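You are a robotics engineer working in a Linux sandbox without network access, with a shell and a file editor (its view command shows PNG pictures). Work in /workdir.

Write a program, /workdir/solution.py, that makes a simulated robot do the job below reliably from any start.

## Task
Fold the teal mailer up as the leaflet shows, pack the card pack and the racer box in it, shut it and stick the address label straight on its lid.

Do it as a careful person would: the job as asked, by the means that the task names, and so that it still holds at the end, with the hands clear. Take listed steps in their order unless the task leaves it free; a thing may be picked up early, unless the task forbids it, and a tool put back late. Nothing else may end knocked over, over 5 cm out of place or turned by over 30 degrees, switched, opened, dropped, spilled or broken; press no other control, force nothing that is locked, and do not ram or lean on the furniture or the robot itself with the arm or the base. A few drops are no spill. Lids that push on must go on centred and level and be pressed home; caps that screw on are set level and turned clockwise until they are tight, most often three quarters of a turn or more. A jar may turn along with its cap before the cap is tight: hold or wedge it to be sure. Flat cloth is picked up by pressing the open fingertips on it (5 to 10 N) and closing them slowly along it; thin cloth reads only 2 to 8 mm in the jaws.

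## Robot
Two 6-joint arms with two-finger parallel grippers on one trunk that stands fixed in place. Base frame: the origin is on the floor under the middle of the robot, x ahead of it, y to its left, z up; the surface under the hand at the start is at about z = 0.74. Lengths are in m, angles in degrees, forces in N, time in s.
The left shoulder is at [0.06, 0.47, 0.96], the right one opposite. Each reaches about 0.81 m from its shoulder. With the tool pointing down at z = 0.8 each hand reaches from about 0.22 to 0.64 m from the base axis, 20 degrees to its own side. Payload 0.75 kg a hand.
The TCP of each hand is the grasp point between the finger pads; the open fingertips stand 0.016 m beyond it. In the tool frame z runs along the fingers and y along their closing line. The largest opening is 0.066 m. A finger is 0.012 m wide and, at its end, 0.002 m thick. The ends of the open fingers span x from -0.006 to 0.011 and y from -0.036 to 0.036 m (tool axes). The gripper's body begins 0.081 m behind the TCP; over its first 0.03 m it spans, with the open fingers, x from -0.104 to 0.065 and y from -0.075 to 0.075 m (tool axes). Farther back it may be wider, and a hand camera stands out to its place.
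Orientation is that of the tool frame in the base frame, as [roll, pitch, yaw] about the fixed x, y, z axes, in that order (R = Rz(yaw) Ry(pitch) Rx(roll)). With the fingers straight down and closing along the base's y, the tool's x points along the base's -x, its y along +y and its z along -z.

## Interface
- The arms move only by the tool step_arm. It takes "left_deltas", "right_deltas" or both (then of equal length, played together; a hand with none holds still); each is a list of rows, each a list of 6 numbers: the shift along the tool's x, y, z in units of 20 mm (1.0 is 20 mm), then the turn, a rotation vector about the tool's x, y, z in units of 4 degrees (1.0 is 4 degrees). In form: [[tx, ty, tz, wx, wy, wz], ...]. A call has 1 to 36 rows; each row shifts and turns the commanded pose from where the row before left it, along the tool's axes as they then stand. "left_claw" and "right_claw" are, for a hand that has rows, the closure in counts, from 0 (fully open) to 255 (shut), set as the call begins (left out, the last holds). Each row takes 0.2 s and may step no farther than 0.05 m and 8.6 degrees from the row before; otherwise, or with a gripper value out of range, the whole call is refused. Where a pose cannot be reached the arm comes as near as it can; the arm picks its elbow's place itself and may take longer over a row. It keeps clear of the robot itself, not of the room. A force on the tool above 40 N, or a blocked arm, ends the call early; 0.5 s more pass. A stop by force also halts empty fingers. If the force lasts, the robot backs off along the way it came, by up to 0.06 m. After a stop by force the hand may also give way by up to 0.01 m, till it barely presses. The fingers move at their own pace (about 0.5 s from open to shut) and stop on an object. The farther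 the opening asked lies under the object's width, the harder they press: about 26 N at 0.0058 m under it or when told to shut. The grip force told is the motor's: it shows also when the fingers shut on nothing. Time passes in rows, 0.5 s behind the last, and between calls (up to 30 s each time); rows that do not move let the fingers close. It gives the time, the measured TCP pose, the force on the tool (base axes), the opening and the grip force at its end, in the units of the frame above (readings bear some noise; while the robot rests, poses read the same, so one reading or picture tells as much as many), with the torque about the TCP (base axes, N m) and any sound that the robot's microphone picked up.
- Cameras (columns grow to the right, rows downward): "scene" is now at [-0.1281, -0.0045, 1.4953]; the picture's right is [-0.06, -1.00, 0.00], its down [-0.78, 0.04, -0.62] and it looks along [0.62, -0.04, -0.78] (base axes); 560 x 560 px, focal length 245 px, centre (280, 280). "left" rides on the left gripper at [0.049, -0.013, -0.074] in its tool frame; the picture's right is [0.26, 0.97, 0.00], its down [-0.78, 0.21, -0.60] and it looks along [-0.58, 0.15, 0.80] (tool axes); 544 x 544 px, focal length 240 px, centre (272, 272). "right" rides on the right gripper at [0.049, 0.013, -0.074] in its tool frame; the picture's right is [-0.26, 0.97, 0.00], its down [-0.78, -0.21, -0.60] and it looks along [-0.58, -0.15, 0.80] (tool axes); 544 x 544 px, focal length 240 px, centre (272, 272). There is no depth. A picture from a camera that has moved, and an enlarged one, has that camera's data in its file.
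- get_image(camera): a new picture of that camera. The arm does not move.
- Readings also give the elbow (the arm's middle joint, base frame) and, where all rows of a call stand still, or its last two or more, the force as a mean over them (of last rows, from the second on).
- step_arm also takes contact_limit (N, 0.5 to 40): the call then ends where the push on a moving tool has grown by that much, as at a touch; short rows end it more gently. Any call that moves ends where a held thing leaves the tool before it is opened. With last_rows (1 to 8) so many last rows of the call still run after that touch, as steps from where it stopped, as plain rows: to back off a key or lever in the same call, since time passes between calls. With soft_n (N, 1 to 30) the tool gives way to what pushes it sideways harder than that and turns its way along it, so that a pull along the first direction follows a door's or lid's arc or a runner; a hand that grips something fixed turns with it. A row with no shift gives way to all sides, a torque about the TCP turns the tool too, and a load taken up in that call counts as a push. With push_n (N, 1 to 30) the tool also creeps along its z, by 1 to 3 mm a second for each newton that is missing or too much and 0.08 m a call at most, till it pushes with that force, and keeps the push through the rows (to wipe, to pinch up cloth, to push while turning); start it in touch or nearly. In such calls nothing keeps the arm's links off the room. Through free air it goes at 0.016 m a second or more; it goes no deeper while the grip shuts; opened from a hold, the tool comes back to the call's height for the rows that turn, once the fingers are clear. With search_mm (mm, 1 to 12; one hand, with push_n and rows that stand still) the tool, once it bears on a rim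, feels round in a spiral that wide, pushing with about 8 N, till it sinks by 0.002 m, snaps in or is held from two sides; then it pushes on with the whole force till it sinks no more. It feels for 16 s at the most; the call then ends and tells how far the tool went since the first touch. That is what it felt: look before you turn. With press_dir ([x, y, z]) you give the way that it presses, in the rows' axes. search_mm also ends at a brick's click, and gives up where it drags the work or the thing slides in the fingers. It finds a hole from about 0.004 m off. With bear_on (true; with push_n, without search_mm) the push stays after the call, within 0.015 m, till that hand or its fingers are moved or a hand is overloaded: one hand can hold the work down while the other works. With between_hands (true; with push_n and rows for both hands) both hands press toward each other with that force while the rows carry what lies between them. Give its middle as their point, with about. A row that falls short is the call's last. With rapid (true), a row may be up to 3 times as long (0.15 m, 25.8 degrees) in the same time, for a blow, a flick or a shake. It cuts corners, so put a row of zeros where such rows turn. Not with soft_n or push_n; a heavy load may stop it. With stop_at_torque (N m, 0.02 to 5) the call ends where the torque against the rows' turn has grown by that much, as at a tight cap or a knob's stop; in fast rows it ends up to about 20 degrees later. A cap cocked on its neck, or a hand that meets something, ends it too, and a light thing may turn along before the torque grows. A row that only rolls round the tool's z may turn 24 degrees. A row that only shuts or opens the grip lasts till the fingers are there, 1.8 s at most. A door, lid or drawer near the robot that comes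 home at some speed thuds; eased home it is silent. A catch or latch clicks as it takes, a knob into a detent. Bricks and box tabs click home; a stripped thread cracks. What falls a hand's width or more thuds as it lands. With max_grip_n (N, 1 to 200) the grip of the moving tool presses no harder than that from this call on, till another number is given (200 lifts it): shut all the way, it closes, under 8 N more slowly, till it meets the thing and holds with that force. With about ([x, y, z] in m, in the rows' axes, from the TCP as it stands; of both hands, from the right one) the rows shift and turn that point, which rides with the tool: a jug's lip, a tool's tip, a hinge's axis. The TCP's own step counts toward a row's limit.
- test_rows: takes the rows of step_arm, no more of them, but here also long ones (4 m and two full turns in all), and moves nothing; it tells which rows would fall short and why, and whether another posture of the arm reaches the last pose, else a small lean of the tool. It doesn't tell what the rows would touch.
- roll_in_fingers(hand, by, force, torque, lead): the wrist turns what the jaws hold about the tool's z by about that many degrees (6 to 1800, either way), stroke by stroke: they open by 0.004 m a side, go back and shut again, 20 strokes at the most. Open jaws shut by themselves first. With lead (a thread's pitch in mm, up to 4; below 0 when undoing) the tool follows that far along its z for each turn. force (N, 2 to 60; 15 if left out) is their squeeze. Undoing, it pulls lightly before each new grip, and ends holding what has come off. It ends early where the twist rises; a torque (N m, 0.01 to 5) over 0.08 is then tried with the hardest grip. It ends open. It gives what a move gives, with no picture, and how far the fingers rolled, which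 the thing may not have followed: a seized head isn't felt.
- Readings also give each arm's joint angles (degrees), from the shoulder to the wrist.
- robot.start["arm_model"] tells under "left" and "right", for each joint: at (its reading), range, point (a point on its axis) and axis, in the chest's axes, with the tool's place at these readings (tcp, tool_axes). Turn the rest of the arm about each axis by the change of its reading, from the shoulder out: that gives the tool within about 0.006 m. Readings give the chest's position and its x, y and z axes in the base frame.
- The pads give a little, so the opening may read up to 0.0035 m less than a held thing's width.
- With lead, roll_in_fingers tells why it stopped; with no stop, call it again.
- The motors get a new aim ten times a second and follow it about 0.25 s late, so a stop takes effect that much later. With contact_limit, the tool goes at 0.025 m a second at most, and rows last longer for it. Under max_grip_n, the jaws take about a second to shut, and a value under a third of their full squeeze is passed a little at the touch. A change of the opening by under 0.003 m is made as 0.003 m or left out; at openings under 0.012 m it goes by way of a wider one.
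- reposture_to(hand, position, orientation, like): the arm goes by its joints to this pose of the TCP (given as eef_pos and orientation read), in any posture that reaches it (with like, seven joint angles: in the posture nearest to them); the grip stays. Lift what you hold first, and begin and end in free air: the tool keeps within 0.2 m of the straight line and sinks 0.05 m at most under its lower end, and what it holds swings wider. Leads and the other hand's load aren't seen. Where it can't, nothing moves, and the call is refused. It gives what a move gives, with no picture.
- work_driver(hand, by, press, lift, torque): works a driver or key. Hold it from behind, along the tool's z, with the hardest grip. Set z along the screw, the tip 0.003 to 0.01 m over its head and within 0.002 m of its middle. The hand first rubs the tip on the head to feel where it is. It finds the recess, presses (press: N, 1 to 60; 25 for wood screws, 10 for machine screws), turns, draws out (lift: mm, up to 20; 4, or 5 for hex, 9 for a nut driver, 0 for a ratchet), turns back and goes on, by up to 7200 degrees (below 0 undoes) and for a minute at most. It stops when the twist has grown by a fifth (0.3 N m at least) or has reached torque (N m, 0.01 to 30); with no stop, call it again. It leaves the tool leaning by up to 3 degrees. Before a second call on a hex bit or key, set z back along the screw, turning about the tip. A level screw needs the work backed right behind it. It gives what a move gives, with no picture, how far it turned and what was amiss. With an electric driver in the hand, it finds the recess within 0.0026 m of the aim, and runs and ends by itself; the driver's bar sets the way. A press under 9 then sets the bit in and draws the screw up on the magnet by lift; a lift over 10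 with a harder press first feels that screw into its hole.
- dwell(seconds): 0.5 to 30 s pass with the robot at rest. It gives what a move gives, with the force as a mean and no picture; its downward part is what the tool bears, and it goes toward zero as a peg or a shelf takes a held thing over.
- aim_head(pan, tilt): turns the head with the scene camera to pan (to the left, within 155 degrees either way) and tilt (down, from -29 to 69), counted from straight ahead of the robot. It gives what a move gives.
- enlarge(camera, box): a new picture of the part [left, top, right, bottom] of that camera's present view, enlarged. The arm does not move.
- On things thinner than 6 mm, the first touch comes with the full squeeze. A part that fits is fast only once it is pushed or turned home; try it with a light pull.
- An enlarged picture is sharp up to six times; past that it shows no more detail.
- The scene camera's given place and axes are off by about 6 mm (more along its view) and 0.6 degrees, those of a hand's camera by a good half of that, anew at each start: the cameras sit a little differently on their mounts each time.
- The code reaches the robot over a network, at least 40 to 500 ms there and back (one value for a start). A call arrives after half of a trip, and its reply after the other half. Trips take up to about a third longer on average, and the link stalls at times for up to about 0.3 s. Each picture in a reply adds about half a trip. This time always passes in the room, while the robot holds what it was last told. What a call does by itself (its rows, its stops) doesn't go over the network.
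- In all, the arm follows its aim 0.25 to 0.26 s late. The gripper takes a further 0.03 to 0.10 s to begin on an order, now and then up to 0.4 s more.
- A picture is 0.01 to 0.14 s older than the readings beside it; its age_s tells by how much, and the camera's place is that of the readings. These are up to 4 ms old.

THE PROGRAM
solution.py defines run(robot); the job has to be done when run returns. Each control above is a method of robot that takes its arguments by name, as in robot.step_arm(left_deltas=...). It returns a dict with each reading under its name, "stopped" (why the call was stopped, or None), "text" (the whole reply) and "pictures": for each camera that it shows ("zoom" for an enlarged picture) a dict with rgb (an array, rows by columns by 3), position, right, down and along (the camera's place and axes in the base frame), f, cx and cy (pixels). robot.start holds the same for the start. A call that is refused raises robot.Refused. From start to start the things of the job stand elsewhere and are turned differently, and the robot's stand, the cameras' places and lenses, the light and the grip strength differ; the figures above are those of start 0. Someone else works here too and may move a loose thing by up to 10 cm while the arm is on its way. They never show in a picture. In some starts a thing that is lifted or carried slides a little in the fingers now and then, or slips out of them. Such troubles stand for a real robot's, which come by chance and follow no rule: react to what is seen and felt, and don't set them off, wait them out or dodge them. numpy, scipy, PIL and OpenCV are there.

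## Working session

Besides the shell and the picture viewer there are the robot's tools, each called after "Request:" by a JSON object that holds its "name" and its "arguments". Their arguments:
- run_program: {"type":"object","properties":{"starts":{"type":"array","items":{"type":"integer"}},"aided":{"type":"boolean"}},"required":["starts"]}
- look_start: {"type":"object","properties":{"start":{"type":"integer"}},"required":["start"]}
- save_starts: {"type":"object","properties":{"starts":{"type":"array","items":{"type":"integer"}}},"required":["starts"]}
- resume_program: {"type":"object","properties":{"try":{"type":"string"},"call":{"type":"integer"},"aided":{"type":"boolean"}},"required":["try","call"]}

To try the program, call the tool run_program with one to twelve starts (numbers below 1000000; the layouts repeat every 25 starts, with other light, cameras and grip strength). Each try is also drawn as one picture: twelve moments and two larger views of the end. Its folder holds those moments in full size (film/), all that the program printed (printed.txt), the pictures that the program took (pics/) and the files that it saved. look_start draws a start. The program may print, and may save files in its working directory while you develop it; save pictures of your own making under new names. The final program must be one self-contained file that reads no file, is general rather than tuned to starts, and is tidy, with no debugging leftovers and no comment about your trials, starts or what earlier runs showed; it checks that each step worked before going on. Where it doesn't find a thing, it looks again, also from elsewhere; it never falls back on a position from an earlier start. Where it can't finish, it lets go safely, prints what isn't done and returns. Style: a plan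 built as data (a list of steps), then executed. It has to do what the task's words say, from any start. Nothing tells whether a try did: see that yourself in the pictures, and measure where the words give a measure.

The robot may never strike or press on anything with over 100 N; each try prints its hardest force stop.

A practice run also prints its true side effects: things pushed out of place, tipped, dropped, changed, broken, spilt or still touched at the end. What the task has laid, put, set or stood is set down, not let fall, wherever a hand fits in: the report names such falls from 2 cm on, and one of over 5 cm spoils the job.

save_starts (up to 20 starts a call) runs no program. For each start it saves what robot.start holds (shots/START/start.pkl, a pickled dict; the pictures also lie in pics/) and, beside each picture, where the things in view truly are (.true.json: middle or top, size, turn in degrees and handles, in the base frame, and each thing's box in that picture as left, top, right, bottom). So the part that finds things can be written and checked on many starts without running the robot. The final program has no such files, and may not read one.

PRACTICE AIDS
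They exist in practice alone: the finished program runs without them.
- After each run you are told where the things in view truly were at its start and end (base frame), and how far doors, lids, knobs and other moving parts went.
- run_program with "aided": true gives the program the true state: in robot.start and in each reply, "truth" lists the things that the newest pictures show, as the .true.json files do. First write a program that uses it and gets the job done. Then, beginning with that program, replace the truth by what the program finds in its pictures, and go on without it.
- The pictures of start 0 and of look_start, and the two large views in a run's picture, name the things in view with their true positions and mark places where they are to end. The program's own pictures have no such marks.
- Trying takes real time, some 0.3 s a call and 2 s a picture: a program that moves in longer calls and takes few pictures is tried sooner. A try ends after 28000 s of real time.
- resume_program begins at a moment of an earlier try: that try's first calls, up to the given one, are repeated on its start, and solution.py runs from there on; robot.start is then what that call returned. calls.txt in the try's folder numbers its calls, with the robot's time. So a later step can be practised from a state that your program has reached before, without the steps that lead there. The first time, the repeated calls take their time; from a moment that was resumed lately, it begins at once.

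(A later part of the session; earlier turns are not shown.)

```bash
cd /workdir/src; cat s4_job.py
```

```text
# ---------------------------------------------------------------- the job

def park_pose(hand):
    side = SIDE[hand]
    return pose(attitude(0, 25 * side, 180 * side), (370, 290 * side, TABLE + 220))


def finger(axes, place, outward, width=OPEN):
    """Pose of a hand whose finger on the outward side ends at this place."""
    return pose(axes, place) @ shift(0, -np.sign(axes[:, 1] @ outward) * width / 2, 0)


def on_panel(mailer, panel, point, bearing, rise, camera):
    """Pose of a hand with its fingertips on both sides of a point of a panel.

    Seen on the flat blank, the hand lies towards this bearing and rises from the card by this angle, with its
    camera to the left (1) or the right (-1) of the bearing.
    """
    frame = mailer.frames()[list(PANELS).index(panel)]
    return frame @ pose(turn(EZ, bearing) @ turn(EY, -rise) @ np.column_stack([camera * EY, -camera * EZ, -EX]), point)


def raised(tip, height):
    return shift(z=height) @ tip


def at_level(tip, level):
    return raised(tip, TABLE + level - tip[2, 3])


def drawn_back(tip, distance):
    return tip @ shift(z=-distance)


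def grounded(tip, level, width=0.0):
    """This pose, lifted or lowered till the lowest corner of its fingertips is at this level over the table."""
    low = tip[2, 3] - 5.2 * abs(tip[2, 0]) - (width / 2 + 1) * abs(tip[2, 1])
    return raised(tip, TABLE + level - low)


def through(keys, steps=3):
    """Rows of numbers that lead evenly through the given rows, the first one left out."""
    keys = np.array(keys, float)
    return [a + (b - a) * share for a, b in zip(keys, keys[1:]) for share in np.linspace(0, 1, steps + 1)[1:]]


class Job:
    def __init__(self, robot):
        self.rig = Rig(robot)
        self.mailer = None

    def axes(self, lean_x, lean_y, camera):
        """Tool axes given in the mailer's frame."""
        return self.mailer.frame[:3, :3] @ attitude(lean_x, lean_y, camera)

    def park(self, *hands):
        for hand in hands:
            arm = self.rig.arm[hand]
            if arm.flipped or not arm.synced:
                self.rig.move({hand: pose(arm.goal[:3, :3], park_pose(hand)[:3, 3])}, stride=35)
                self.rig.anchor(hand, park_pose(hand))
        self.rig.travel({hand: park_pose(hand) for hand in hands})

    def leave(self, *hands, back=130):
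        """Lift the hands off what they touch, draw them back and park them."""
        lifted = {hand: raised(self.rig.arm[hand].goal, 8) for hand in hands}
        self.rig.move({hand: [tip, drawn_back(tip, back), pose(tip[:3, :3], between(drawn_back(tip, back), park_pose(hand), 0.6)[:3, 3])]
                       for hand, tip in lifted.items()})
        self.park(*hands)

    def press(self, hand, tip, newtons, width=0.0):
        """Set the fingertips down from just above and press."""
        self.rig.move({hand: raised(tip, 5)}, free=True, width={hand: width})
        self.rig.settle(hand)
        self.rig.move({hand: tip}, stride=3, force={hand: -newtons * EZ})

    def hold_down(self, hand, point, axes, width=0.0):
        """Pin the card to the table at this point of the mailer's frame."""
        tip = grounded(pose(axes, carry(self.mailer.frame, (*point, 0))), CARD, width)
        self.rig.travel({hand: drawn_back(tip, 130)}, {hand: width})
        self.rig.move({hand: drawn_back(tip, 30)}, free=True)
        self.press(hand, tip, 10, width)

    def drag(self, target):
        rig, start = self.rig, self.mailer
        hand = 'left' if start.place[1] + target.place[1] > 0 else 'right'
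        grip = pose(attitude(0, 0, 180 * SIDE[hand]), (30, 0, CARD))
        if start.angles['back wall'] > 30:
            grip = grounded(start.frame @ pose(attitude(-28, 0, 180), (-22, 15 * SIDE[hand], 0)), CARD, OPEN)
            grip = inv(start.frame) @ grip
        way = [Mailer(*(start.place + share * (target.place - start.place))).frame @ grip for share in np.linspace(0, 1, 9)]
        rig.travel({hand: drawn_back(way[0], 130)}, {hand: OPEN})
        self.press(hand, way[0], 5, OPEN)
        rig.move({hand: way[1:]}, stride=10, force={hand: -5 * EZ})
        behind = (way[-1] - rig.arm[hand].tip)[:2, 3]
        rig.move({hand: shift(*np.clip(behind, -15, 15)) @ way[-1]}, stride=5, force={hand: -5 * EZ})
        rig.move({hand: way[-1]})
        self.leave(hand)
        self.mailer = start.changed(target.place - start.place)

    def pry(self, hand, creases, panel, point, outward, camera, tops, lean=0.0, above=60):
        """Raise a flap that lies on the table: press a finger against its edge and lift, a little more each time.

        The flap springs back to a little above the table, so the next bite gets under it. The hand ends there.
        """
        rig, flat = self.rig, self.mailer.changed(angles=dict.fromkeys(creases, 0))
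        way = flat.frame[:3, :3] @ outward
        axes = self.axes(*(6 * outward[:2] + (lean, 0)), camera)

        def at(angle, beyond=0.0):
            spot = flat.changed(angles=dict.fromkeys(creases, angle / len(creases))).spot(panel, point + beyond * outward)
            return raised(finger(axes, spot, way), -0.5 + 5.2 * abs(axes[2, 0]))

        rig.travel({hand: raised(at(0, 5), above)}, {hand: OPEN})
        rig.move({hand: raised(at(0, 5), 6)}, free=True)
        rig.settle(hand)
        rig.move({hand: at(0, 5)}, stride=4, force={hand: -2.5 * EZ})
        for top in tops:
            rig.move({hand: at(0)}, stride=3, force={hand: -5 * way - 2.5 * EZ}, rest=2)
            rig.move({hand: [at(top * share) for share in (0.33, 0.67, 1)]}, stride=6, force={hand: -5 * way})
            self.say(hand, panel, way)  # dev
            rig.move({hand: [at(0.8 * top, 7), at(0.4 * top, 7), raised(at(0, 5), 3), at(0, 5)]}, stride=10)
            self.say(hand, panel, way)  # dev

    def sweep(self, hand, panel, creases, keys, outward, width=OPEN, **options):
        """Lead a fingertip along with a folding panel.

        Each key holds the angles of the creases, the fingertip's place on the flat blank and the hand's attitude.
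        """
        way = []
        for key in through(keys[:1] + keys)[2:]:
            spot = self.mailer.changed(angles=dict(zip(creases, key))).spot(panel, key[-6:-3])
            way.append(finger(self.axes(*key[-3:]), spot, self.mailer.frame[:3, :3] @ outward, width))
        self.rig.move({hand: way}, width={hand: width}, **{'stride': 12} | options)
        self.say(hand, panel, self.mailer.frame[:3, :3] @ outward)  # dev


# ---------------------------------------------------------------- folding

def raise_handle(job, end):
    """Stand the left ear of a wall up, to serve as a handle."""
    ear, x = f'left {end} ear', 92 * END[end]
    if end == 'back':
        job.hold_down('right', (-15, 30), job.axes(0, -30, -90))
    else:
        job.hold_down('right', (-25, -22), job.axes(-13, -28, 95))
    job.pry('left', [ear], ear, vec(x, 142.5, 0), EY, 180, (22, 40))
    job.sweep('left', ear, [ear], [(angle, x, reach, under, 0, lean, 180) for angle, reach, under, lean in (
        (0, 138, 1, 6), (20, 136, -12, 6), (40, 136, -8, 10), (70, 134, -1, 20), (112, 134, -1, 18))], EY, rest=2)
    job.sweep('left', ear, [ear], [(90, x, 138, -1, 0, 22, 180), (60, x, 160, -8, 0, 25, 180)], EY, stride=18)
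    job.leave('left', 'right', back=100)


def crease_wall(job, end, angle, seconds):
    """Pinch the left ear of a wall and fold the wall well over by it. The ear is bent so that the hand clears the table."""
    rig, wall, ear, way = job.rig, f'{end} wall', f'left {end} ear', END[end]

    def bent(angle):
        bend = np.interp(angle, (0, 20, 35, 45, 60, 75, 110, 130, 145, 165), (45, 40, 29, 22, 11, 0, -3, -14, -30, -48))
        return job.mailer.changed(angles={wall: angle, ear: bend})

    def grip(angle, back=0.0):
        point = (way * (102 + back * (0.3 + 0.5 * sin(angle))), 109 + back, CARD / 2)
        return on_panel(bent(angle), ear, point, 90 - 18 * way, 0, way)

    def thumb(angle):
        return pose(job.axes(8 if end == 'back' else -34, -10, -180), bent(angle).spot(wall, (way * 112, -25, -2)))

    now, after = job.mailer.angles[wall], np.clip(angle - 65, 60, 100)
    aside = shift(*(job.mailer.spot(ear, (way * 102, 125, 0)) - bent(now).spot(ear, (way * 102, 125, 0))))
    rig.anchor('left', grip(now, 120), True)
    rig.move({'left': aside @ grip(now, 50)}, width={'left': 44}, free=True)
    rig.move({'left': aside @ grip(now)}, stride=15, free=True)
    job.say('left', ear, EZ)  # dev
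    rig.move({'left': grip(now)}, width={'left': 0}, rest=4)
    rig.move({'left': [grip(between) for between in np.linspace(now, min(angle, 135), 16)[1:]]}, stride=10)
    if angle > 135:
        rig.travel({'right': drawn_back(thumb(135), 90)}, {'right': 0})
        rig.move({'right': thumb(128)}, free=True)
        down = np.linspace(135, angle, 6)
        rig.move({'left': list(map(grip, down)), 'right': list(map(thumb, down))}, stride=6, force={'right': -5 * EZ})
        for newtons in range(7, 20, 2):
            note('thumb', newtons, (rig.arm['right'].tip - thumb(angle))[:3, 3], rig.robot.angles() if rig.robot else '')  # dev
            if (rig.arm['right'].tip - thumb(angle))[2, 3] < 1:
                break
            rig.move({'right': thumb(angle)}, force={'right': -newtons * EZ})
    rig.call('dwell', seconds=seconds)
    job.say('right', wall, EZ)  # dev
    if angle > 135:
        rig.move({'left': list(map(grip, down[::-1])), 'right': list(map(thumb, down[::-1]))}, stride=10)
        job.leave('right', back=90)
    rig.move({'left': [grip(between) for between in np.linspace(min(angle, 135), after, 6)[1:]]}, stride=15)
    rig.grip('left', 40)
    rig.move({'left': [grip(after, 50), raised(grip(after, 100), 60)]})
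    job.park('left')


def box_grip(mailer, hand, packed=False):
    """Pose of a hand that pinches the front wall: or a side wall of the packed box, clear of the lid's flaps."""
    side = SIDE[hand]
    if packed:
        return mailer.frame @ pose(attitude(-29, 0, 0), (-22, 89.8 * side, 50))
    return mailer.frame @ pose(attitude(0, 22 * side, -90 * side), (-56.5, 48 * side, 39))


def hold_box(job, hand, place=None, packed=False):
    """Pinch the front wall, slide the box to this place, and press it on the table."""
    rig, tip = job.rig, box_grip(job.mailer, hand, packed)
    rig.travel({hand: drawn_back(tip, 90)}, {hand: 40})
    rig.move({hand: tip}, stride=15, free=True)
    rig.settle(hand)
    rig.grip(hand, 0)
    if place is not None:
        way = [job.mailer.changed(share * (place - job.mailer.place)) for share in np.linspace(0, 1, 6)]
        rig.move({hand: [raised(box_grip(mailer, hand), 2) for mailer in way]}, stride=12, free=True)
        rig.settle(hand)
        job.mailer = way[-1]
    rig.move({hand: box_grip(job.mailer, hand, packed)}, force={hand: -12 * EZ})


def follow_box(job, hand):
    """A pinched box is where the hand that holds it has been pushed to."""
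    offset = (job.rig.arm[hand].tip - box_grip(job.mailer, hand))[:2, 3]
    job.mailer = job.mailer.changed((*offset, 0))
    note('follow', offset, job.mailer.place)  # dev


def let_go(job, hand):
    job.rig.move({hand: job.rig.arm[hand].goal})
    job.rig.grip(hand, 40)
    job.leave(hand, back=80)


def push_flap(job, hand, flap, point, leans, camera, top, rest):
    """Fold an upright flap over with the closed fingers on this point of it. The hand leans as given at 0 and 150 degrees."""
    side, now = SIDE[hand], job.mailer.angles[flap]

    def key(angle, under=4.0):
        lean = [np.interp(angle, (0, 150), row) for row in np.transpose(leans)]
        return angle, point[0], point[1] * side, -under, lean[0], lean[1] * side, camera * side

    start = pose(job.axes(*key(now)[-3:]), job.mailer.spot(flap, key(now, 18)[1:4]))
    job.rig.travel({hand: drawn_back(start, 70)}, {hand: 0})
    job.sweep(hand, flap, [flap], [key(now, 18), *map(key, np.linspace(now, top, 6))], EY, 0, rest=rest)
    job.sweep(hand, flap, [flap], [key(top), key(100), key(85, 10)], EY, 0, stride=18)
    job.rig.move({hand: drawn_back(job.rig.arm[hand].goal, 80)}, free=True)
    job.mailer = job.mailer.changed(angles={flap: 90})


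def fold_ears(job, hand, angles, place=None):
    """Push the ears on one side in, each as far as given. The push is low, so that it hardly tilts the walls."""
    hold_box(job, OTHER[hand], place)
    for end, top in angles.items():
        leans, camera = (((8, 49), (-24, 55)), 190) if end == 'back' else (((-6, 38), (5, 46)), 205)
        push_flap(job, hand, f'{hand} {end} ear', (73 * END[end], 132), leans, camera, top, 10)
    job.park(hand)
    let_go(job, OTHER[hand])


def right_back_wall(job, hand):
    """Tip the back wall inwards by a wing, till its ears stand on the floor."""
    side = SIDE[hand]
    axes = job.axes(10, 45 * side, 180 * side)
    behind = pose(axes, job.mailer.spot(f'{hand} wing', (190, 112 * side, -18)))
    job.rig.travel({hand: drawn_back(behind, 70)}, {hand: 0})
    job.rig.move({hand: [behind, pose(axes, carry(job.mailer.frame, (46, 112 * side, 135)))]}, stride=12, rest=4)
    job.say(hand, 'floor', EZ)  # dev
    job.rig.move({hand: [behind, drawn_back(behind, 70)]}, stride=12)
    job.say(hand, 'floor', EZ)  # dev


def side_attitude(lean, side):
    """Leans and camera bearing of a hand at a side wall. The steeper it stands, the more it leans away from the lid."""
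    return np.interp(lean, (0, 15, 28, 38, 47), (-33, -30, -18, -5, 0)), side * lean, 180 * side


def push_side(job, hand, width, *keys, **options):
    """Each key: three crease angles, the inner fingertip's reach along and gap to the inner wall, the hand's lean."""
    side, creases = SIDE[hand], [f'{hand} {part}' for part in SIDE_PARTS]
    keys = [(*angles, 4, side * (165 + reach), -under, *side_attitude(lean, side)) for *angles, reach, under, lean in keys]
    job.sweep(hand, creases[2], creases, keys, -side * EY, width, **options)


def lift_side(job, hand):
    """Tilt the box till the side flap is clear of the table, get under the flap and push it up."""
    rig, side, holder = job.rig, SIDE[hand], OTHER[hand]
    hold_box(job, holder)
    right_back_wall(job, hand)
    level = box_grip(job.mailer, holder)
    tilted = raised(about(level[:3, 3], job.mailer.frame[:3, 0], 7 * side) @ level, 16)

    def under(y, z, lean):
        return pose(job.axes(*side_attitude(lean, side)), carry(job.mailer.frame, (4, y * side, z)))

    rig.move({hand: under(250, 110, 47)}, free=True)
    rig.move({holder: tilted}, stride=8, free=True)
    job.say(hand, 'floor', EZ)  # dev
    rig.move({hand: [under(245, 22, 47), under(216, 20, 47)]}, stride=15, free=True)
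    job.say(hand, 'floor', EZ)  # dev
    rig.move({hand: under(203, 42, 50), holder: level}, stride=6)
    rig.move({holder: level}, force={holder: -12 * EZ})
    job.say(hand, 'floor', EZ)  # dev
    push_side(job, hand, 0, (12, 18, 8, 47, 3, 50), (30, 20, 12, 45, 3, 52), (60, 22, 16, 44, 3, 50))


def roll_side(job, hand):
    """Push the side flap over with the inner finger, and close the fingers on the doubled wall."""
    rig, side = job.rig, SIDE[hand]
    inward = -side * job.mailer.frame[:3, 1]
    rig.move({hand: shift(*(-OPEN / 2 * cos(50) * inward - OPEN / 2 * sin(50) * EZ)) @ rig.arm[hand].goal})
    rig.grip(hand, OPEN)
    follow_box(job, OTHER[hand])
    push_side(job, hand, OPEN, (60, 22, 16, 44, 3, 50), (86, 22, 16, 44, 1, 42), (86, 42, 24, 44, 0, 32),
              (86, 62, 34, 44, 0, 24), stride=7)
    follow_box(job, OTHER[hand])
    push_side(job, hand, 56, (86, 62, 34, 44, 0, 24), (88, 76, 46, 44, 0, 17), stride=6)
    push_side(job, hand, 44, (88, 76, 46, 44, 0, 17), (90, 82, 58, 44, 0, 11), stride=6)

    for width, lean in ((30, 8), (18, 3)):
        rig.move({hand: astride(job, hand, width, lean, 30)}, stride=4, width={hand: width}, force={hand: inward}, rest=2)
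        job.say(hand, 'floor', side * EY)  # dev
    squeeze_side(job, hand)
    let_go(job, OTHER[hand])


def astride(job, hand, width, lean, level):
    """Pose of a hand over a side wall, with its outer finger against the wall."""
    side = SIDE[hand]
    return pose(job.axes(*side_attitude(lean, side)), carry(job.mailer.frame, (4, side * (94.7 - width / 2), level)))


def squeeze_side(job, hand):
    """Slide down the doubled wall with a light grip, which takes the tabs to their slots and draws them in."""
    rig = job.rig
    rig.move({hand: astride(job, hand, 10, 0, 34)}, stride=4, width={hand: 0}, rest=6, max_grip_n=7)
    job.say(hand, 'floor', SIDE[hand] * EY)  # dev
    rig.move({hand: astride(job, hand, 10, 0, 16)}, stride=3, force={hand: -12 * EZ}, rest=3)
    job.say(hand, 'floor', SIDE[hand] * EY)  # dev
    rig.move({hand: astride(job, hand, 20, 0, 22)}, width={hand: 26}, max_grip_n=200)
    job.say(hand, 'floor', SIDE[hand] * EY)  # dev
    rig.move({hand: astride(job, hand, 36, 0, 32)}, width={hand: OPEN})
    job.leave(hand)


def wall_top(job, hand, lean=36):
    """Pose of the closed fingers on top of a side wall, leaning out of the lid's way."""
    side = SIDE[hand]
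    return pose(job.axes(-14, lean * side, 180 * side), carry(job.mailer.frame, (0, 89 * side, 69.5)))


def seat_side(job, hand):
    """Press a side wall down, so that its tabs click into the floor."""
    tip = wall_top(job, hand)
    job.rig.travel({hand: drawn_back(tip, 60)}, {hand: 0})
    job.press(hand, tip, 6)
    job.say(hand, 'floor', EZ)  # dev
    job.rig.move({hand: tip}, force={hand: -14 * EZ}, rest=3)
    job.say(hand, 'floor', EZ)  # dev
    job.leave(hand, back=60)


# ---------------------------------------------------------------- packing and shutting

def pack(job, name, y):
    """Take a thing by its long sides and set it down in the box, lengthwise towards the lid."""
    rig, (thing, size) = job.rig, job.things[name]
    hold = pose(attitude(-9, 0, 0), (0, 0, size[2] - 11))
    home = job.mailer.frame @ shift(3, y, CARD) @ hold
    arm = rig.arm['left']
    grips = [grip for grip in (thing @ hold, thing @ pose(turn(EZ, 180)) @ hold) if arm.reaches(raised(grip, 180), grip)]
    grip = min(grips, key=lambda grip: np.abs(arm.joints_for(grip) - arm.joints_for(home)).max())
    rig.travel({'left': at_level(grip, 190)}, {'left': OPEN})
    rig.move({'left': raised(grip, 25)}, free=True)
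    rig.settle('left')
    rig.move({'left': grip}, stride=8, free=True)
    rig.grip('left', 0, rest=7, max_grip_n=12)
    job.say('left', 'floor', EZ)  # dev
    rig.move({'left': [raised(grip, 20), at_level(grip, 190)]}, stride=20, carrying=True, free=True)
    rig.travel({'left': pose(home[:3, :3], carry(job.mailer.frame, (-10, 150, 190)))})
    rig.move({'left': [at_level(home, 150), at_level(home, 95)]}, carrying=True, free=True)
    job.say('left', 'floor', EZ)  # dev
    rig.move({'left': raised(home, 5)}, stride=12, carrying=True, free=True)
    rig.settle('left')
    rig.move({'left': home}, stride=3, force={'left': -2 * EZ}, rest=2)
    job.say('left', 'floor', EZ)  # dev
    rig.grip('left', size[1] + 6, max_grip_n=200)
    job.say('left', 'floor', EZ)  # dev
    rig.move({'left': [raised(home, 30), at_level(home, 120)]}, stride=15, free=True)
    rig.move({'left': pose(home[:3, :3], carry(job.mailer.frame, (-10, 150, 190)))}, free=True)
    job.park('left')


def crease_tuck(job, angle, seconds):
    """Pinch the tuck flap from the side and fold it well over."""
    rig, now = job.rig, job.mailer.angles['tuck flap']

    def grip(angle):
        return on_panel(job.mailer.changed(angles={'tuck flap': angle}), 'tuck flap', (267, 58, CARD / 2), 70, 0, -1)

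    hold_box(job, 'right', packed=True)
    rig.travel({'left': drawn_back(grip(now), 90)}, {'left': 44})
    rig.move({'left': grip(now)}, stride=15, free=True)
    rig.grip('left', 0)
    rig.move({'left': list(map(grip, np.linspace(now, angle, 16)[1:]))}, stride=10)
    rig.call('dwell', seconds=seconds)
    job.say('left', 'tuck flap', EZ)  # dev
    rig.move({'left': list(map(grip, np.linspace(angle, angle - 62, 7)[1:]))}, stride=15)
    rig.grip('left', 30)
    job.leave('left', back=90)
    let_go(job, 'right')


def crease_wing(job, hand, angle):
    hold_box(job, OTHER[hand], packed=True)
    push_flap(job, hand, f'{hand} wing', (180, 126), ((25, 52), (-42, 68)), 180, angle, 10)
    job.park(hand)
    let_go(job, OTHER[hand])


def shut_lid(job):
    """With one finger on the lid and one on the tuck flap, lead the flap in behind the front wall. Then press the lid home."""
    rig = job.rig

    def axes(lean):
        return job.mailer.frame[:3, :3] @ turn(EY, lean) @ attitude(0, LY, CAM)

    def astride(angle):
        folded, slant = job.mailer.changed(angles={'lid': angle, 'tuck flap': 113}), np.interp(angle, (0, 67), (8, 38))
        reach = 38 * cos(slant) / sin(113)
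        front = folded.spot('tuck flap', (231.4 + reach, 25, 0))
        rear = folded.spot('lid', (231.4 - 38 * sin(slant) + reach * cos(113), 25, 0))
        return pose(axes(slant - angle), (front + rear) / 2)

    def behind(angle):
        spot = job.mailer.changed(angles={'lid': angle}).spot('lid', (205, 25, 0))
        return finger(axes(np.interp(angle, (67, 90), (-29, -15))), spot, job.mailer.frame[:3, 0])

    rig.travel({'right': drawn_back(wall_top(job, 'right'), 60), 'left': raised(astride(0), 50)}, {'right': 0, 'left': 54})
    job.press('right', wall_top(job, 'right'), 10)
    now = job.mailer.angles['lid']
    rig.move({'left': [raised(shift(*4 * job.mailer.frame[:3, 0]) @ astride(now), 35), astride(now)]}, stride=8)
    rig.grip('left', 41)
    job.say('left', 'floor', EZ)  # dev
    for a, b in ((now, 25), (25, 45), (45, 58), (58, 67)):
        rig.move({'left': list(map(astride, np.linspace(a, b, 6)[1:]))}, stride=6)
        job.say('left', 'floor', EZ)  # dev
    rig.move({'left': behind(69)}, width={'left': OPEN}, stride=5)
    job.say('left', 'floor', EZ)  # dev
    rig.move({'left': list(map(behind, np.linspace(70, 90, 5)))}, stride=6, force={'left': -4 * EZ})
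    job.say('left', 'floor', EZ)  # dev
    rig.move({'left': behind(90)}, force={'left': -12 * EZ}, rest=10)
    job.say('left', 'floor', EZ)  # dev
    job.leave('left', 'right', back=80)


SIDE_PARTS = ('outer wall', 'wall top', 'inner wall')
END = {'back': 1, 'front': -1}
WORKPLACE = vec(415, 0, -12)
LY,CAM=17,90
```

```bash
cd /workdir/src; cat s2_model.py s3_cal.py
```

```text
# ---------------------------------------------------------------- the mailer and how it is seen

CARD = 3.0


class Panel:
    """A convex piece of card, hinged to its parent along the side from its last corner to its first."""

    def __init__(self, parent, corners, creases=()):
        self.parent = parent
        self.corners = np.array(corners, float)
        sides = np.roll(self.corners, -1, 0) - self.corners
        normals = np.column_stack([sides[:, 1], -sides[:, 0]]) / norm(sides, axis=1)[:, None]
        self.normals = normals * np.sign(normals[0] @ (self.corners[0] - self.corners.mean(0)))
        self.bounds = (self.normals * self.corners).sum(1)
        self.hinge = np.r_[self.corners[0], CARD / 2]
        self.axis = np.cross(EZ, np.r_[self.normals[-1], 0])
        marks = [(*(self.corners[i] + side * share), *self.normals[i], i not in creases and i != len(sides) - 1)
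                 for i, side in enumerate(sides) if norm(side) > 8
                 for share in np.linspace(0, 1, int(norm(side) / 5) + 3)[1:-1]]
        self.marks = np.array(marks)            # points on the outline: place, outward normal, whether it is cut


def mailer_panels():
    def whole(half):
        return half + [(x, -y) for x, y in reversed(half)]

    panels = {
        'floor': Panel(None, whole([(-56.5, 93.2), (56.5, 93.2)]), (0, 1, 2)),
        'front wall': Panel('floor', whole([(-56.5, 90), (-121.4, 90)]), (0, 2)),
        'back wall': Panel('floor', whole([(56.5, 90), (121.4, 90)]), (0, 1, 2)),
        'lid': Panel('back wall', whole([(121.4, 82), (231.4, 82)]), (0, 1, 2)),
        'tuck flap': Panel('lid', whole([(231.4, 77.4), (273, 77.4), (281.3, 74.3), (287.1, 68.6), (291.3, 57)])),
    }
    ear = [(60, 90), (60.4, 138.3), (63, 142.5), (103.8, 142.5), (117.8, 116.3), (119.6, 90)]
    wing = [(125.8, 82), (127.1, 93), (132.2, 104), (140.1, 114), (153.1, 125.8), (171, 138.2), (206.1, 138.2),
            (225.5, 82)]
    for hand, side in SIDE.items():
        for name, parent, corners, creases in (
                ('front ear', 'front wall', [(-x, y) for x, y in ear], ()),
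                ('back ear', 'back wall', ear, ()),
                ('outer wall', 'floor', [(-57.9, 93.2), (-57.9, 158.2), (57.9, 158.2), (57.9, 93.2)], (1,)),
                ('wall top', f'{hand} outer wall', [(-54, 158.2), (-54, 165), (54, 165), (54, 158.2)], (1,)),
                ('inner wall', f'{hand} wall top', [(-54, 165), (-50.9, 228.7), (50.9, 228.7), (54, 165)], ()),
                ('wing', 'lid', wing, ())):
            panels[f'{hand} {name}'] = Panel(parent, [(x, y * side) for x, y in corners], creases)
    return panels


PANELS = mailer_panels()


class Mailer:
    """Where the mailer lies and how far each of its creases is folded."""

    def __init__(self, x, y, yaw, angles=None):
        self.place = vec(x, y, yaw)
        self.angles = dict.fromkeys(PANELS, 0.0) | (angles or {})

    @property
    def frame(self):
        return on_table(*self.place)

    def changed(self, move=(0, 0, 0), angles=None):
        return Mailer(*(self.place + move), self.angles | (angles or {}))

    def frames(self):
        frames = {None: self.frame}
        for name, panel in PANELS.items():
            frames[name] = frames[panel.parent] @ about(panel.hinge, panel.axis, self.angles[name])
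        return np.array([frames[name] for name in PANELS])

    def spot(self, panel, point):
        """Where a point, given as it lies on the flat blank, has gone with its panel."""
        return carry(self.frames()[list(PANELS).index(panel)], point)

    def footprint(self):
        """Corners of each panel in the world."""
        return [carry(frame, np.c_[panel.corners, np.zeros(len(panel.corners))])
                for frame, panel in zip(self.frames(), PANELS.values())]

    def depth(self, eye, rays):
        """How many ray lengths from the eye each ray meets card."""
        nearest = np.full(len(rays), np.inf)
        for frame, panel in zip(self.frames(), PANELS.values()):
            origin, way = carry(inv(frame), eye), rays @ frame[:3, :3]
            for level in (0.0, CARD):
                reach = (level - origin[2]) / np.where(np.abs(way[:, 2]) < 1e-9, 1e-9, way[:, 2])
                spots = origin[:2] + way[:, :2] * reach[:, None]
                inside = (spots @ panel.normals.T < panel.bounds + 0.5).all(1) & (reach > 0)
                nearest = np.where(inside, np.minimum(nearest, reach), nearest)
        return nearest


class Outline:
    """The points of a mailer's outline that a picture should show as an edge of its teal faces."""

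    def __init__(self, mailer, picture, only=None):
        self.picture = picture
        eye, frames, rows = picture.camera[:3, 3], mailer.frames(), []
        for i, (name, panel) in enumerate(PANELS.items()):
            local = carry(inv(frames[i]), eye)
            if (only is None or name in only) and abs(local[2]) > 0.12 * norm(local - panel.hinge):
                level = CARD * (local[2] > 0)
                rows += [(i, x, y, level, nx, ny, 0, cut) for x, y, nx, ny, cut in panel.marks]
        rows = np.array(rows).reshape(-1, 8)
        self.panel, self.local = rows[:, 0].astype(int), rows[:, 1:4]
        points = self.points(frames)
        outward = np.einsum('nij,nj->ni', frames[self.panel, :3, :3], rows[:, 4:7])
        along = np.einsum('nij,nj->ni', frames[self.panel, :3, :3], np.cross(EZ, rows[:, 4:7]))
        pixels = picture.pixels(points)
        tangent = picture.pixels(points + along) - pixels
        normal = np.column_stack([tangent[:, 1], -tangent[:, 0]]) / (norm(tangent, axis=1)[:, None] + 1e-9)
        normal *= np.sign((normal * (picture.pixels(points + outward) - pixels)).sum(1))[:, None]
        distance = carry(inv(picture.camera), points)[:, 2]
        unhidden = mailer.depth(eye, points - eye) > 1 - 4 / np.maximum(distance, 5)
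        beyond = mailer.depth(eye, picture.rays(pixels + normal * (2 + 2.5 * picture.focal / np.maximum(distance, 20))[:, None]))
        edge_on_view = (rows[:, 7] > 0) & (((eye - points) * outward).sum(1) > 0.35 * norm(eye - points, axis=1))
        keep = (distance > 25) & unhidden & (np.isinf(beyond) | edge_on_view)
        keep &= ((pixels > 6) & (pixels < vec(*picture.teal.shape[::-1]) - 6)).all(1)
        self.panel, self.local, self.normal, self.expected = self.panel[keep], self.local[keep], normal[keep], pixels[keep]

    def points(self, frames):
        return np.einsum('nij,nj->ni', frames[self.panel, :3, :3], self.local) + frames[self.panel, :3, 3]

    def search(self, reach):
        """Look across the outline, this many pixels either way, for the place where the teal ends."""
        steps = np.arange(-reach - 3, reach + 3.1, 0.5)
        line = self.expected[:, None] + self.normal[:, None] * steps[:, None]
        teal, tint, light = (Picture.sample(layer, line) for layer in
                             (self.picture.teal, self.picture.tint, self.picture.light))
        with np.errstate(invalid='ignore'):
            drop = teal[:, 4:-8] - teal[:, 8:-4]
            real = (tint[:, 1:-11] > 0.2) & (drop > 0.3 * teal[:, 1:-11]) & (light[:, 11:-1] > 0.45 * light[:, 1:-11])
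        score = np.where(real, drop, 0) * (1 - 0.4 * np.abs(steps[6:-6]) / reach)
        best, each = score.argmax(1), np.arange(len(score))
        window = np.stack([teal[each, best + k] for k in range(2, 11)], 1)
        share = np.clip((window - window[:, -1:]) / (window[:, :1] - window[:, -1:] + 1e-6), 0, 1)
        offset = steps[best + 2] + (share.sum(1) - 0.5) * 0.5
        self.found = (score[each, best] > 7) & np.isfinite(offset)
        self.seen = self.expected + self.normal * np.nan_to_num(offset)[:, None]
        return self

    def misfit(self, frames, camera=None):
        pixels = self.picture.pixels(self.points(frames), camera)
        return ((pixels - self.seen) * self.normal).sum(1)[self.found]


def robust_fit(residuals, count, scale, prior=None, rounds=3):
    """A few reweighted Gauss-Newton rounds from zero. Returns the values and their information matrix."""
    x = np.zeros(count)
    pull = np.diag(1 / np.asarray(prior if prior is not None else [1e3] * count, float) ** 2)
    base = residuals(x)
    jacobian = np.column_stack([(residuals(step * 0.01) - base) / 0.01 for step in np.eye(count)])
    for _ in range(rounds):
        now = residuals(x)
        weighted = jacobian.T / (scale ** 2 + now ** 2)
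        information = weighted @ jacobian
        x = x - np.linalg.solve(information + pull, weighted @ now + pull @ x)
    return x, information


def find_flat(picture):
    """Search the whole table top in a picture for the flat blank."""
    cell, size = 4.0, 161
    x, y = np.meshgrid(np.arange(-150, 900, cell), np.arange(-700, 700, cell), indexing='ij')
    tint = Picture.sample(picture.tint, picture.pixels(np.stack([x, y, np.full_like(x, TABLE + CARD)], -1)))
    light = Picture.sample(picture.light, picture.pixels(np.stack([x, y, np.full_like(x, TABLE + CARD)], -1)))
    evidence = (np.nan_to_num(tint) > 0.25) * 1.0 - ((np.nan_to_num(tint) < 0.12) & (np.nan_to_num(light) > 90))
    best = (-np.inf, None)
    for yaw in range(-180, 180, 3):
        shape = np.zeros((size, size), np.uint8)
        for corners in Mailer(0, 0, yaw).footprint():
            cv2.fillConvexPoly(shape, np.round(corners[:, 1::-1] / cell + size // 2).astype(np.int32), 1)
        score = cv2.matchTemplate(evidence.astype(np.float32), shape.astype(np.float32), cv2.TM_CCORR) / shape.sum()
        i, j = np.unravel_index(score.argmax(), score.shape)
        if score[i, j] > best[0]:
            best = (score[i, j], Mailer(x[i + size // 2, 0], y[0, j + size // 2], yaw))
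    if best[0] < 0.4:
        raise Setback('the flat mailer is not in view')
    return best[1]


def fit_camera(mailer, picture, reaches=(30, 20, 12, 6, 4, 3)):
    """Move the picture's camera to where the known mailer says it was. Returns the information on that pose."""
    frames = mailer.frames()
    for reach in reaches:
        outline = Outline(mailer, picture).search(reach)
        if outline.found.sum() < 40:
            return None
        x, information = robust_fit(lambda x: outline.misfit(frames, picture.camera @ nudge(x)), 6,
                                    max(0.4, reach / 5), [20, 20, 20, 5, 5, 5])
        picture.camera = picture.camera @ nudge(x)
    close = np.abs(outline.misfit(frames)) < 0.8
    return information if close.sum() > 60 and close.mean() > 0.75 else None


# ---------------------------------------------------------------- calibration on the flat blank

FINGER_CORNERS = np.array([(x, y, 16.0) for y in (33.2, -33.2) for x in (8.9, -1.5)])
SURVEY = [(0, 10, 180), (-15, 30, 130), (10, 35, 90), (20, 15, 40), (-25, 10, 20), (-30, 30, 100), (0, 40, 170),
          (15, 20, 220), (-20, 5, 260), (-30, 15, 190), (0, 5, 110)]


def finger_corners(pictures, mount):
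    """Pixels of the corners of the open fingertips, which stay dark while the background changes."""
    brightest = np.max([picture.rgb.max(2) for picture in pictures], 0)
    found = []
    for ends in FINGER_CORNERS.reshape(2, 2, 3):
        a, b, root = pictures[0].pixels([*ends, ends.mean(0) * (1, 1.1, -0.25)], mount)
        left, top = ((a + b) / 2 - 60).astype(int)
        window = cv2.resize(brightest[top:top + 120, left:left + 120], None, fx=4, fy=4, interpolation=cv2.INTER_CUBIC)
        dark = (window < np.percentile(window, (8, 70)).mean()).astype(np.uint8)
        contour = max(cv2.findContours(dark, cv2.RETR_EXTERNAL, cv2.CHAIN_APPROX_NONE)[0], key=cv2.contourArea)
        rim = (contour[:, 0] + 0.5) / 4 + (left, top)
        along = unit(b - a)
        ahead = vec(along[1], -along[0]) * np.sign(vec(along[1], -along[0]) @ (a - root))
        first, second = rim[np.argmax(rim @ (ahead - 0.6 * along))], rim[np.argmax(rim @ (ahead + 0.3 * along))]
        across, back = ((rim - (first + second) / 2) @ np.column_stack([along, -ahead])).T
        lines = []
        for chosen in ((np.abs(across) < 0.3 * norm(b - a)) & (back < 4),
                       (np.abs(norm(rim - first, axis=1) - 17) < 11) & (back > 3) & (across < 0),
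                       (np.abs(norm(rim - second, axis=1) - 17) < 11) & (back > 3) & (across > 0)):
            if chosen.sum() < 10:
                return None
            middle = rim[chosen].mean(0)
            normal = np.linalg.svd(rim[chosen] - middle, full_matrices=False)[2][1]
            lines.append(np.r_[normal, -normal @ middle])
        found += [crossing[:2] / crossing[2] for crossing in np.cross(lines[0], lines[1:])]
    return np.array(found)


def survey_poses(arm, blank):
    """Fingertip poses from which the hand's camera sees the blank at many attitudes."""
    side, middle = SIDE[arm.name], carry(blank.frame, (40, 0, 0))
    for lean_x, lean_y, camera in SURVEY:
        axes = attitude(lean_x, side * lean_y, side * camera)
        gaze = axes @ arm.mount[:3, 2]
        place = middle - 90 * gaze * (1, 1, 0) + (0, 0, 100)
        for back in range(0, 200, 20):
            tip = pose(axes, (np.clip(place[0] - back, 290, 450), place[1] + side * back, place[2]))
            if arm.reaches(shift(20, -side * 20) @ tip) and arm.reaches(tip):
                yield tip
                break


def fit_arm(arm, views, nominal, corners):
    """Find the arm's base, joint offsets and camera mount from pictures whose true camera poses are known."""
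    spread = np.r_[[15, 15, 5, 0.5, 0.5, 2], [2.5] * 6, [4, 4, 4, 0.4, 0.4, 0.4]]
    pivot = shift(320, 0, TABLE)

    def apply(x):
        arm.base, arm.offsets, arm.mount = pivot @ nudge(x[:6]) @ inv(pivot), np.radians(x[6:12]), nominal @ nudge(x[12:])

    def residuals(x):
        apply(x)
        parts = []
        for picture, information in views:
            error = inv(picture.camera) @ arm.true_tool(picture.q) @ arm.mount
            doubt = inv(information + np.eye(6) * 1e-3) + np.diag(vec(0.35, 0.35, 0.35, 0.08, 0.08, 0.08) ** 2)
            parts.append(np.linalg.cholesky(inv(doubt)).T @ np.r_[error[:3, 3], np.degrees(rotvec_of(error))])
        if corners is not None:
            parts.append((views[0][0].pixels(FINGER_CORNERS, arm.mount) - corners).ravel() / 0.6)
        return np.concatenate(parts + [x / spread])

    result = least_squares(residuals, np.zeros(18), x_scale=spread, loss='soft_l1', f_scale=2, max_nfev=15)
    return np.sqrt((residuals(result.x)[:6 * len(views)].reshape(-1, 6) ** 2).mean(1))


def calibrate_arm(rig, hand, blank):
    arm, pictures, views = rig.arm[hand], [], []
    nominal = arm.mount
    for tip in list(survey_poses(arm, blank)):
        rig.travel({hand: tip})
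        picture = rig.picture(hand)
        pictures.append(picture)
        information = fit_camera(blank, picture, (30, 20, 12, 6, 4, 3) if len(views) > 1 else (45, 35, 25, 18, 12, 6, 4, 3))
        note('view', hand, len(pictures), information is not None)  # dev
        if information is not None:
            views.append((picture, information))
            if len(views) < 4:
                fit_arm(arm, views, nominal, None)
                arm.goal = arm.tip
    if len(views) < 6:
        raise Setback(f'the {hand} camera has seen too little of the mailer')
    corners = finger_corners(pictures, nominal)
    misfits = fit_arm(arm, views, nominal, corners)
    note(hand, misfits.round(1), np.degrees(arm.offsets).round(2), (inv(nominal) @ arm.mount)[:3, 3].round(1), (pictures[0].pixels(FINGER_CORNERS, arm.mount) - corners).round(1).ravel())  # dev
    arm.goal = arm.tip
    if np.median(misfits) > 2.5:
        raise Setback('the mailer did not lie still')
```

```bash
cd /workdir/src; cat d0_dev.py; for f in x7.py x9.py x10.py xr.py mk.py dry.py lg.sh mont.py; do echo "#### $f"; cat $f; done
```

```text
# ---- dev layer
import pickle, os, time
np.set_printoptions(precision=2, suppress=True, linewidth=220)
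LOG = open('log.txt', 'w') if not os.environ.get('OFFLINE') else None
def note(*a): print(*a, file=LOG, flush=True)
class Spy:
    def __init__(s, robot, n=0):
        s._r = robot; s.start = robot.start; s.Refused = robot.Refused; s.n = n; s.truth = {}; s.now = {}; s.eat(robot.start); s.last = robot.start
    def eat(s, r):
        if r.get('truth'):
            s.now = {x['name'].replace('teal mailer ', '').replace('lid wing', 'wing'): x for x in r['truth']}; s.truth.update(s.now)
    def __getattr__(s, k):
        f = getattr(s._r, k)
        def g(**a):
            s.n += 1; r = f(**a); s.eat(r); s.last = r if 'clock' in r and 'left_eef_pos' in r else s.last
            if r.get('stopped'): note('STOP', s.n, r['stopped'][:150])
            for kk, v in r.items():
                if not ('times; it has' in kk or kk.startswith(('left_', 'right_', 'chest', 'head', 'left joints', 'right joints', 'stopped')) or kk in ('text', 'clock', 'truth', 'pictures', 'arm_model', 'stops so far', 'taken')): note('NOTE', s.n, kk, ':', v)
            return r
        return g
    def angles(s):
        return ' '.join(f"{''.join(w[0] for w in k.split())}={x['now']:.0f}" for k, x in s.now.items() if 'now' in x and abs(x['now']) > 1.5)
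    def mailer(s):
        m = s.truth['teal mailer']
        return Mailer(m['centre'][0] * 1000, m['centre'][1] * 1000, m['yaw'] + 90, {k: x['now'] for k, x in s.truth.items() if k in PANELS and 'now' in x})
def snap(rig, name, X=None, size=420, cam='scene'):
    if cam == 'scene':
        if not hasattr(rig, 'scene0'): rig.scene0 = rig.picture('scene')
        p = rig.scene0; c = p.pixels(X); h = size / 2 * p.focal / carry(inv(p.camera), X)[2]; c = np.clip(c, h, 560 - h)
        d = rig.call('enlarge', camera='scene', box=[int(v) for v in (c[0] - h, c[1] - h, c[0] + h, c[1] + h)])['pictures']['zoom']
    else: d = rig.call('get_image', camera=cam)['pictures'][cam]
    cv2.imwrite(name + '.png', d['rgb'][:, :, ::-1])
def save(job, name):
    r = job.rig.robot; job.rig.robot = None; s0 = job.rig.__dict__.pop('scene0', None)
    def plain(o):
        if isinstance(o, (Arm, Rig, Mailer, Job)): return ('@', type(o).__name__, plain(o.__dict__))
        if isinstance(o, dict): return {k: plain(v) for k, v in o.items()}
        return o
    pickle.dump((plain(job), r.n, r.truth), open(f'ck_{name}.pkl', 'wb')); job.rig.robot = r
    if s0: job.rig.scene0 = s0
    note('== checkpoint', name, 'call', r.n, 't', r.last.get('clock'))
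def restore(blob, robot):
    def full(o):
        if isinstance(o, tuple) and len(o) == 3 and isinstance(o[0], str) and o[0] == '@':
            x = object.__new__(globals()[o[1]]); x.__dict__.update(full(o[2])); return x
        if isinstance(o, dict): return {k: full(v) for k, v in o.items()}
        return o
    j, n, truth = pickle.loads(blob); job = full(j)
    if robot is not None:
        job.rig.robot = Spy(robot, n); job.rig.robot.truth = truth | job.rig.robot.truth
    return job
def guarded(f):
    def run(robot):
        try: f(restore(CK, robot) if CK else Job(Spy(robot)))
        except Exception:
            import traceback; note("\n".join(l[:170] for l in traceback.format_exc().splitlines() if "^^" not in l and "~~" not in l)[-600:])
    return run
def rel(job,h,panel,outward):
    R=job.rig.robot; a=job.rig.arm[h]; m=R.mailer(); t=a.tip; t=t@shift(0,np.sign(t[:3,1]@outward)*a.width/2,0)
    return f"{R.angles()} at {(m.place).round()} tip {carry(inv(m.frames()[list(PANELS).index(panel)]),t[:3,3]).round(1)} F {a.force.round()} w {a.width:.1f}"
SAID=[0]; SNAP=[True]
def _say(job,h='right',panel='floor',outward=EZ):
    n=f's{SAID[0]:02d}'; SAID[0]+=1
    if SNAP[0]: snap(job.rig,n,carry(job.mailer.frame,(0,0,60)))
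    note(n,rel(job,h,panel,outward))
Job.say=_say
LOOKS=[0]
def _look(job,*a,**k):
    rig=job.rig; R=rig.robot; seen={}; data={}
    if not hasattr(rig,'scene0'): rig.scene0=rig.picture('scene')
    p=rig.scene0
    def zoom(X,size):
        c=p.pixels(X); h=size/2*p.focal/carry(inv(p.camera),X)[2]
        d=rig.call('enlarge',camera='scene',box=[int(v) for v in (c[0]-h,c[1]-h,c[0]+h,c[1]+h)])['pictures']['zoom']; seen.update(R.now); return d
    data['scene']=zoom(carry(job.mailer.frame,(20,0,60)),520)
    for h in HANDS:
        data[h]=rig.call('get_image',camera=h)['pictures'][h]; seen.update(R.now); a=rig.arm[h]; data[h]['camera']=a.true_tool(a.q)@a.mount
    for n in PANELS:
        if n!='floor' and n not in seen and (abs(R.mailer().angles[n])>3 or 'wall' in n and 'left' not in n and 'right' not in n):
            zoom(R.mailer().spot(n,np.r_[PANELS[n].corners.mean(0),0]),110)
    before=job.mailer; job.mailer=R.mailer()
    for n in ('card pack','racer box'):
        if n not in seen: zoom(vec(*R.truth[n]['centre'])*1000,200)
    job.things=true_things(R.truth)
    pickle.dump(dict(pics=data,place=job.mailer.place,angles=job.mailer.angles,seen=list(seen),truth=R.truth,tips={h:(a.tip,a.width) for h,a in rig.arm.items()}),open(f'look{LOOKS[0]:02d}.pkl','wb')); LOOKS[0]+=1
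    note('look',job.mailer.place.round(),' '.join(f"{''.join(w[0] for w in k.split())}={v:.0f}{'' if k in seen else '?'}" for k,v in job.mailer.angles.items() if abs(v)>1.5), rig.heard,*[(n[0],carry(inv(job.mailer.frame),f[:3,3]).round(1),round(wrap(yaw_of(f)-job.mailer.place[2],180))) for n,(f,z) in job.things.items() if f[2,3]<TABLE+7]); rig.heard=''
Job.look=_look

def true_things(t):
    out={}
    for n,extra,size in (('card pack',90,(90,56,18)),('racer box',0,(95,40,22))):
        x=t[n]; out[n]=(on_table(x['centre'][0]*1000,x['centre'][1]*1000,x['yaw']+extra,x['foot_top_z'][0]*1000-TABLE),size)
    return out
#### x7.py
def steps(job,expect):
    SNAP[0]=False
    crease_wall(job,'back',158,10); expect({'back wall':92,'left back ear':0},'b2')
    job.drag(Mailer(*WORKPLACE)); expect({},'d3',WORKPLACE)
    raise_handle(job,'front'); expect({'left front ear':55},'h2')
    crease_wall(job,'front',158,10); expect({'front wall':92,'left front ear':0},'f2')
    SNAP[0]=True
    fold_ears(job,'left',{'front':153,'back':153}); expect({'left front ear':88,'left back ear':88},'e1')
    lift_side(job,'left'); 
    if job.rig.robot: save(job,'up')
    roll_side(job,'left'); expect({'left outer wall':90,'left wall top':90,'left inner wall':90},'s1'); job.say()
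#### x9.py
def lgrip(f,side,beta,psi,phi,cam):
    return f@shift(-30,side*14,0)@pose(turn(EX,side*phi)@turn(EY,psi)@turn(EZ,side*(90+beta))@np.column_stack([cam*EY,-cam*EZ,-EX]))
def probe(job):
    rig=job.rig; L=rig.robot.truth['address label']; c=vec(*L['centre'])*1000; f=on_table(c[0],c[1],L['yaw']+90,75)
    def tell(n):
        snap(rig,n,rig.arm['right'].tip[:3,3]+(30,0,0),220); snap(rig,n+'r',cam='right'); a=rig.arm['right']
        note(n,{k:v for k,v in rig.robot.truth['address label'].items() if k not in('name','box')},a.tip[:3,3].round(),a.force,a.width)
    G=lgrip(f,-1,10,0,28,-1)
    rig.anchor('right',raised(drawn_back(G,70),40),True)
    rig.move({'right':drawn_back(G,35)},width={'right':26},free=True); rig.settle('right'); tell('t0')
    rig.move({'right':G},stride=6,free=True); tell('t1')
    rig.move({'right':raised(G,8)},width={'right':0},rest=5); tell('t2')
    rig.move({'right':raised(G,25)},stride=4); tell('t3')
    rig.move({'right':raised(G,50)},stride=4); tell('t4')
    rig.move({'right':raised(G,110)},stride=8); tell('t5')
def steps(job,expect):
    expect({})
    hold_box(job,'left'); t=astride(job,'right',36,0,32); job.rig.travel({'right':drawn_back(t,90)},{'right':40}); job.rig.move({'right':t},stride=12,free=True)
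    squeeze_side(job,'right'); let_go(job,'left')
    seat_side(job,'right'); expect({},'p2')
    SNAP[0]=False
    hold_box(job,'left',vec(370,20,0)); let_go(job,'left'); expect({},'m')
    pack(job,'card pack',-24); expect({},'i1')
    pack(job,'racer box',34); expect({},'i2')
    SNAP[0]=True
    crease_tuck(job,140,3); expect({'tuck flap':78},'t')
    crease_wing(job,'left',158); expect({},'w1')
    crease_wing(job,'right',158); expect({},'w2')
    shut_lid(job); expect({'lid':90,'tuck flap':90},'shut'); job.say()
    if job.rig.robot: probe(job)
#### x10.py
def lgrip(f,side,beta,psi,phi,cam):
    return f@shift(-30,side*14,0)@pose(turn(EX,side*phi)@turn(EY,psi)@turn(EZ,side*(90+beta))@np.column_stack([cam*EY,-cam*EZ,-EX]))
@guarded
def run(job):
    rig=job.rig; a=rig.arm['right']; f=on_table(278,-348,-9,75)
    for side,cam in ((-1,-1),(1,-1),(1,1)):
        G=lgrip(f,side,10,0,28,cam); d=inv(a.told)@G@inv(TIP)
        r=rig.robot._r.test_rows(right_deltas=[np.r_[d[:3,3]/20,np.degrees(rotvec_of(d))/4].tolist()])
        note(side,cam,list(r.keys())); note(r['text'])
#### xr.py
@guarded
def run(job):
    def expect(a,ck=None,place=None):
        job.look()
        if ck: save(job,ck)
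    steps(job,expect)
#### mk.py
#!/usr/bin/env python3
# mk.py exp.py [run ckname]  -> solution.py
import sys,glob,base64,pickle,py_compile,os
os.chdir('/workdir/src')
s=''.join(open(f).read() for f in sorted(glob.glob('s[0-9]*.py')))+open('d0_dev.py').read()
if len(sys.argv)>2:
    d=sorted(glob.glob(f'/workdir/runs/{sys.argv[2]}*'))[0]; b=open(f'{d}/ck_{sys.argv[3]}.pkl','rb').read()
    s+=f"import base64\nCK=base64.b64decode({base64.b64encode(b)!r})\nCKNAME={sys.argv[3]!r}\n"; print('resume',os.path.basename(d),'call',pickle.loads(b)[1])
else: s+="CK=None\n"
open('/workdir/solution.py','w').write(s+open(sys.argv[1]).read()); py_compile.compile('/workdir/solution.py',doraise=True); print('built')
#### dry.py
from lib import *
import sys
exec(open(sys.argv[1]).read())
j=dry(eval(sys.argv[2]),6); j.rig.skip=sys.argv[3].split(',') if len(sys.argv)>3 else ()
j.things=true_things(things(13))
def expect(a,ck=None,place=None): j.mailer=Mailer(*(j.mailer.place if place is None else place),j.mailer.angles|a); print('--',ck)
steps(j,expect)
#### lg.sh
#!/bin/bash
d=$(ls -dt /workdir/runs/*/ | head -1); cat $d/log.txt | sed -E 's/ (l|r)(fe|be|ow)=(89|90)\??//g; s/ (fw|bw)=(88|89|90)\??//g; s/ (l|r)wt=9[1-4]\??//g; s/ (l|r)iw=8[5-8]\??//g; s/\.([] ])/\1/g; s/ +/ /g; s/array//g' | cut -c1-${1:-200}
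#### mont.py
import sys,cv2,numpy as np,glob,os
# mont.py run cols size names...
run=sorted(glob.glob('/workdir/runs/*'),key=os.path.getmtime)[-1] if sys.argv[1]=='-' else glob.glob(f'/workdir/runs/{sys.argv[1]}_*')[0]
cols,size=int(sys.argv[2]),int(sys.argv[3])
fs=[f for n in sys.argv[4:] for f in sorted(glob.glob(f'{run}/{n}.png')+glob.glob(f'{run}/{n}.jpg'))]
ims=[]
for f in fs:
    im=cv2.imread(f); im=cv2.resize(im,(size,size),interpolation=cv2.INTER_AREA if size<im.shape[0] else cv2.INTER_CUBIC)
    cv2.putText(im,os.path.basename(f)[:-4],(3,14),0,0.5,(0,255,255),1); ims.append(im)
while len(ims)%cols: ims.append(np.zeros_like(ims[0]))
cv2.imwrite('/workdir/v/a.png',np.vstack([np.hstack(ims[i:i+cols]) for i in range(0,len(ims),cols)])); print(run,len(fs))
```

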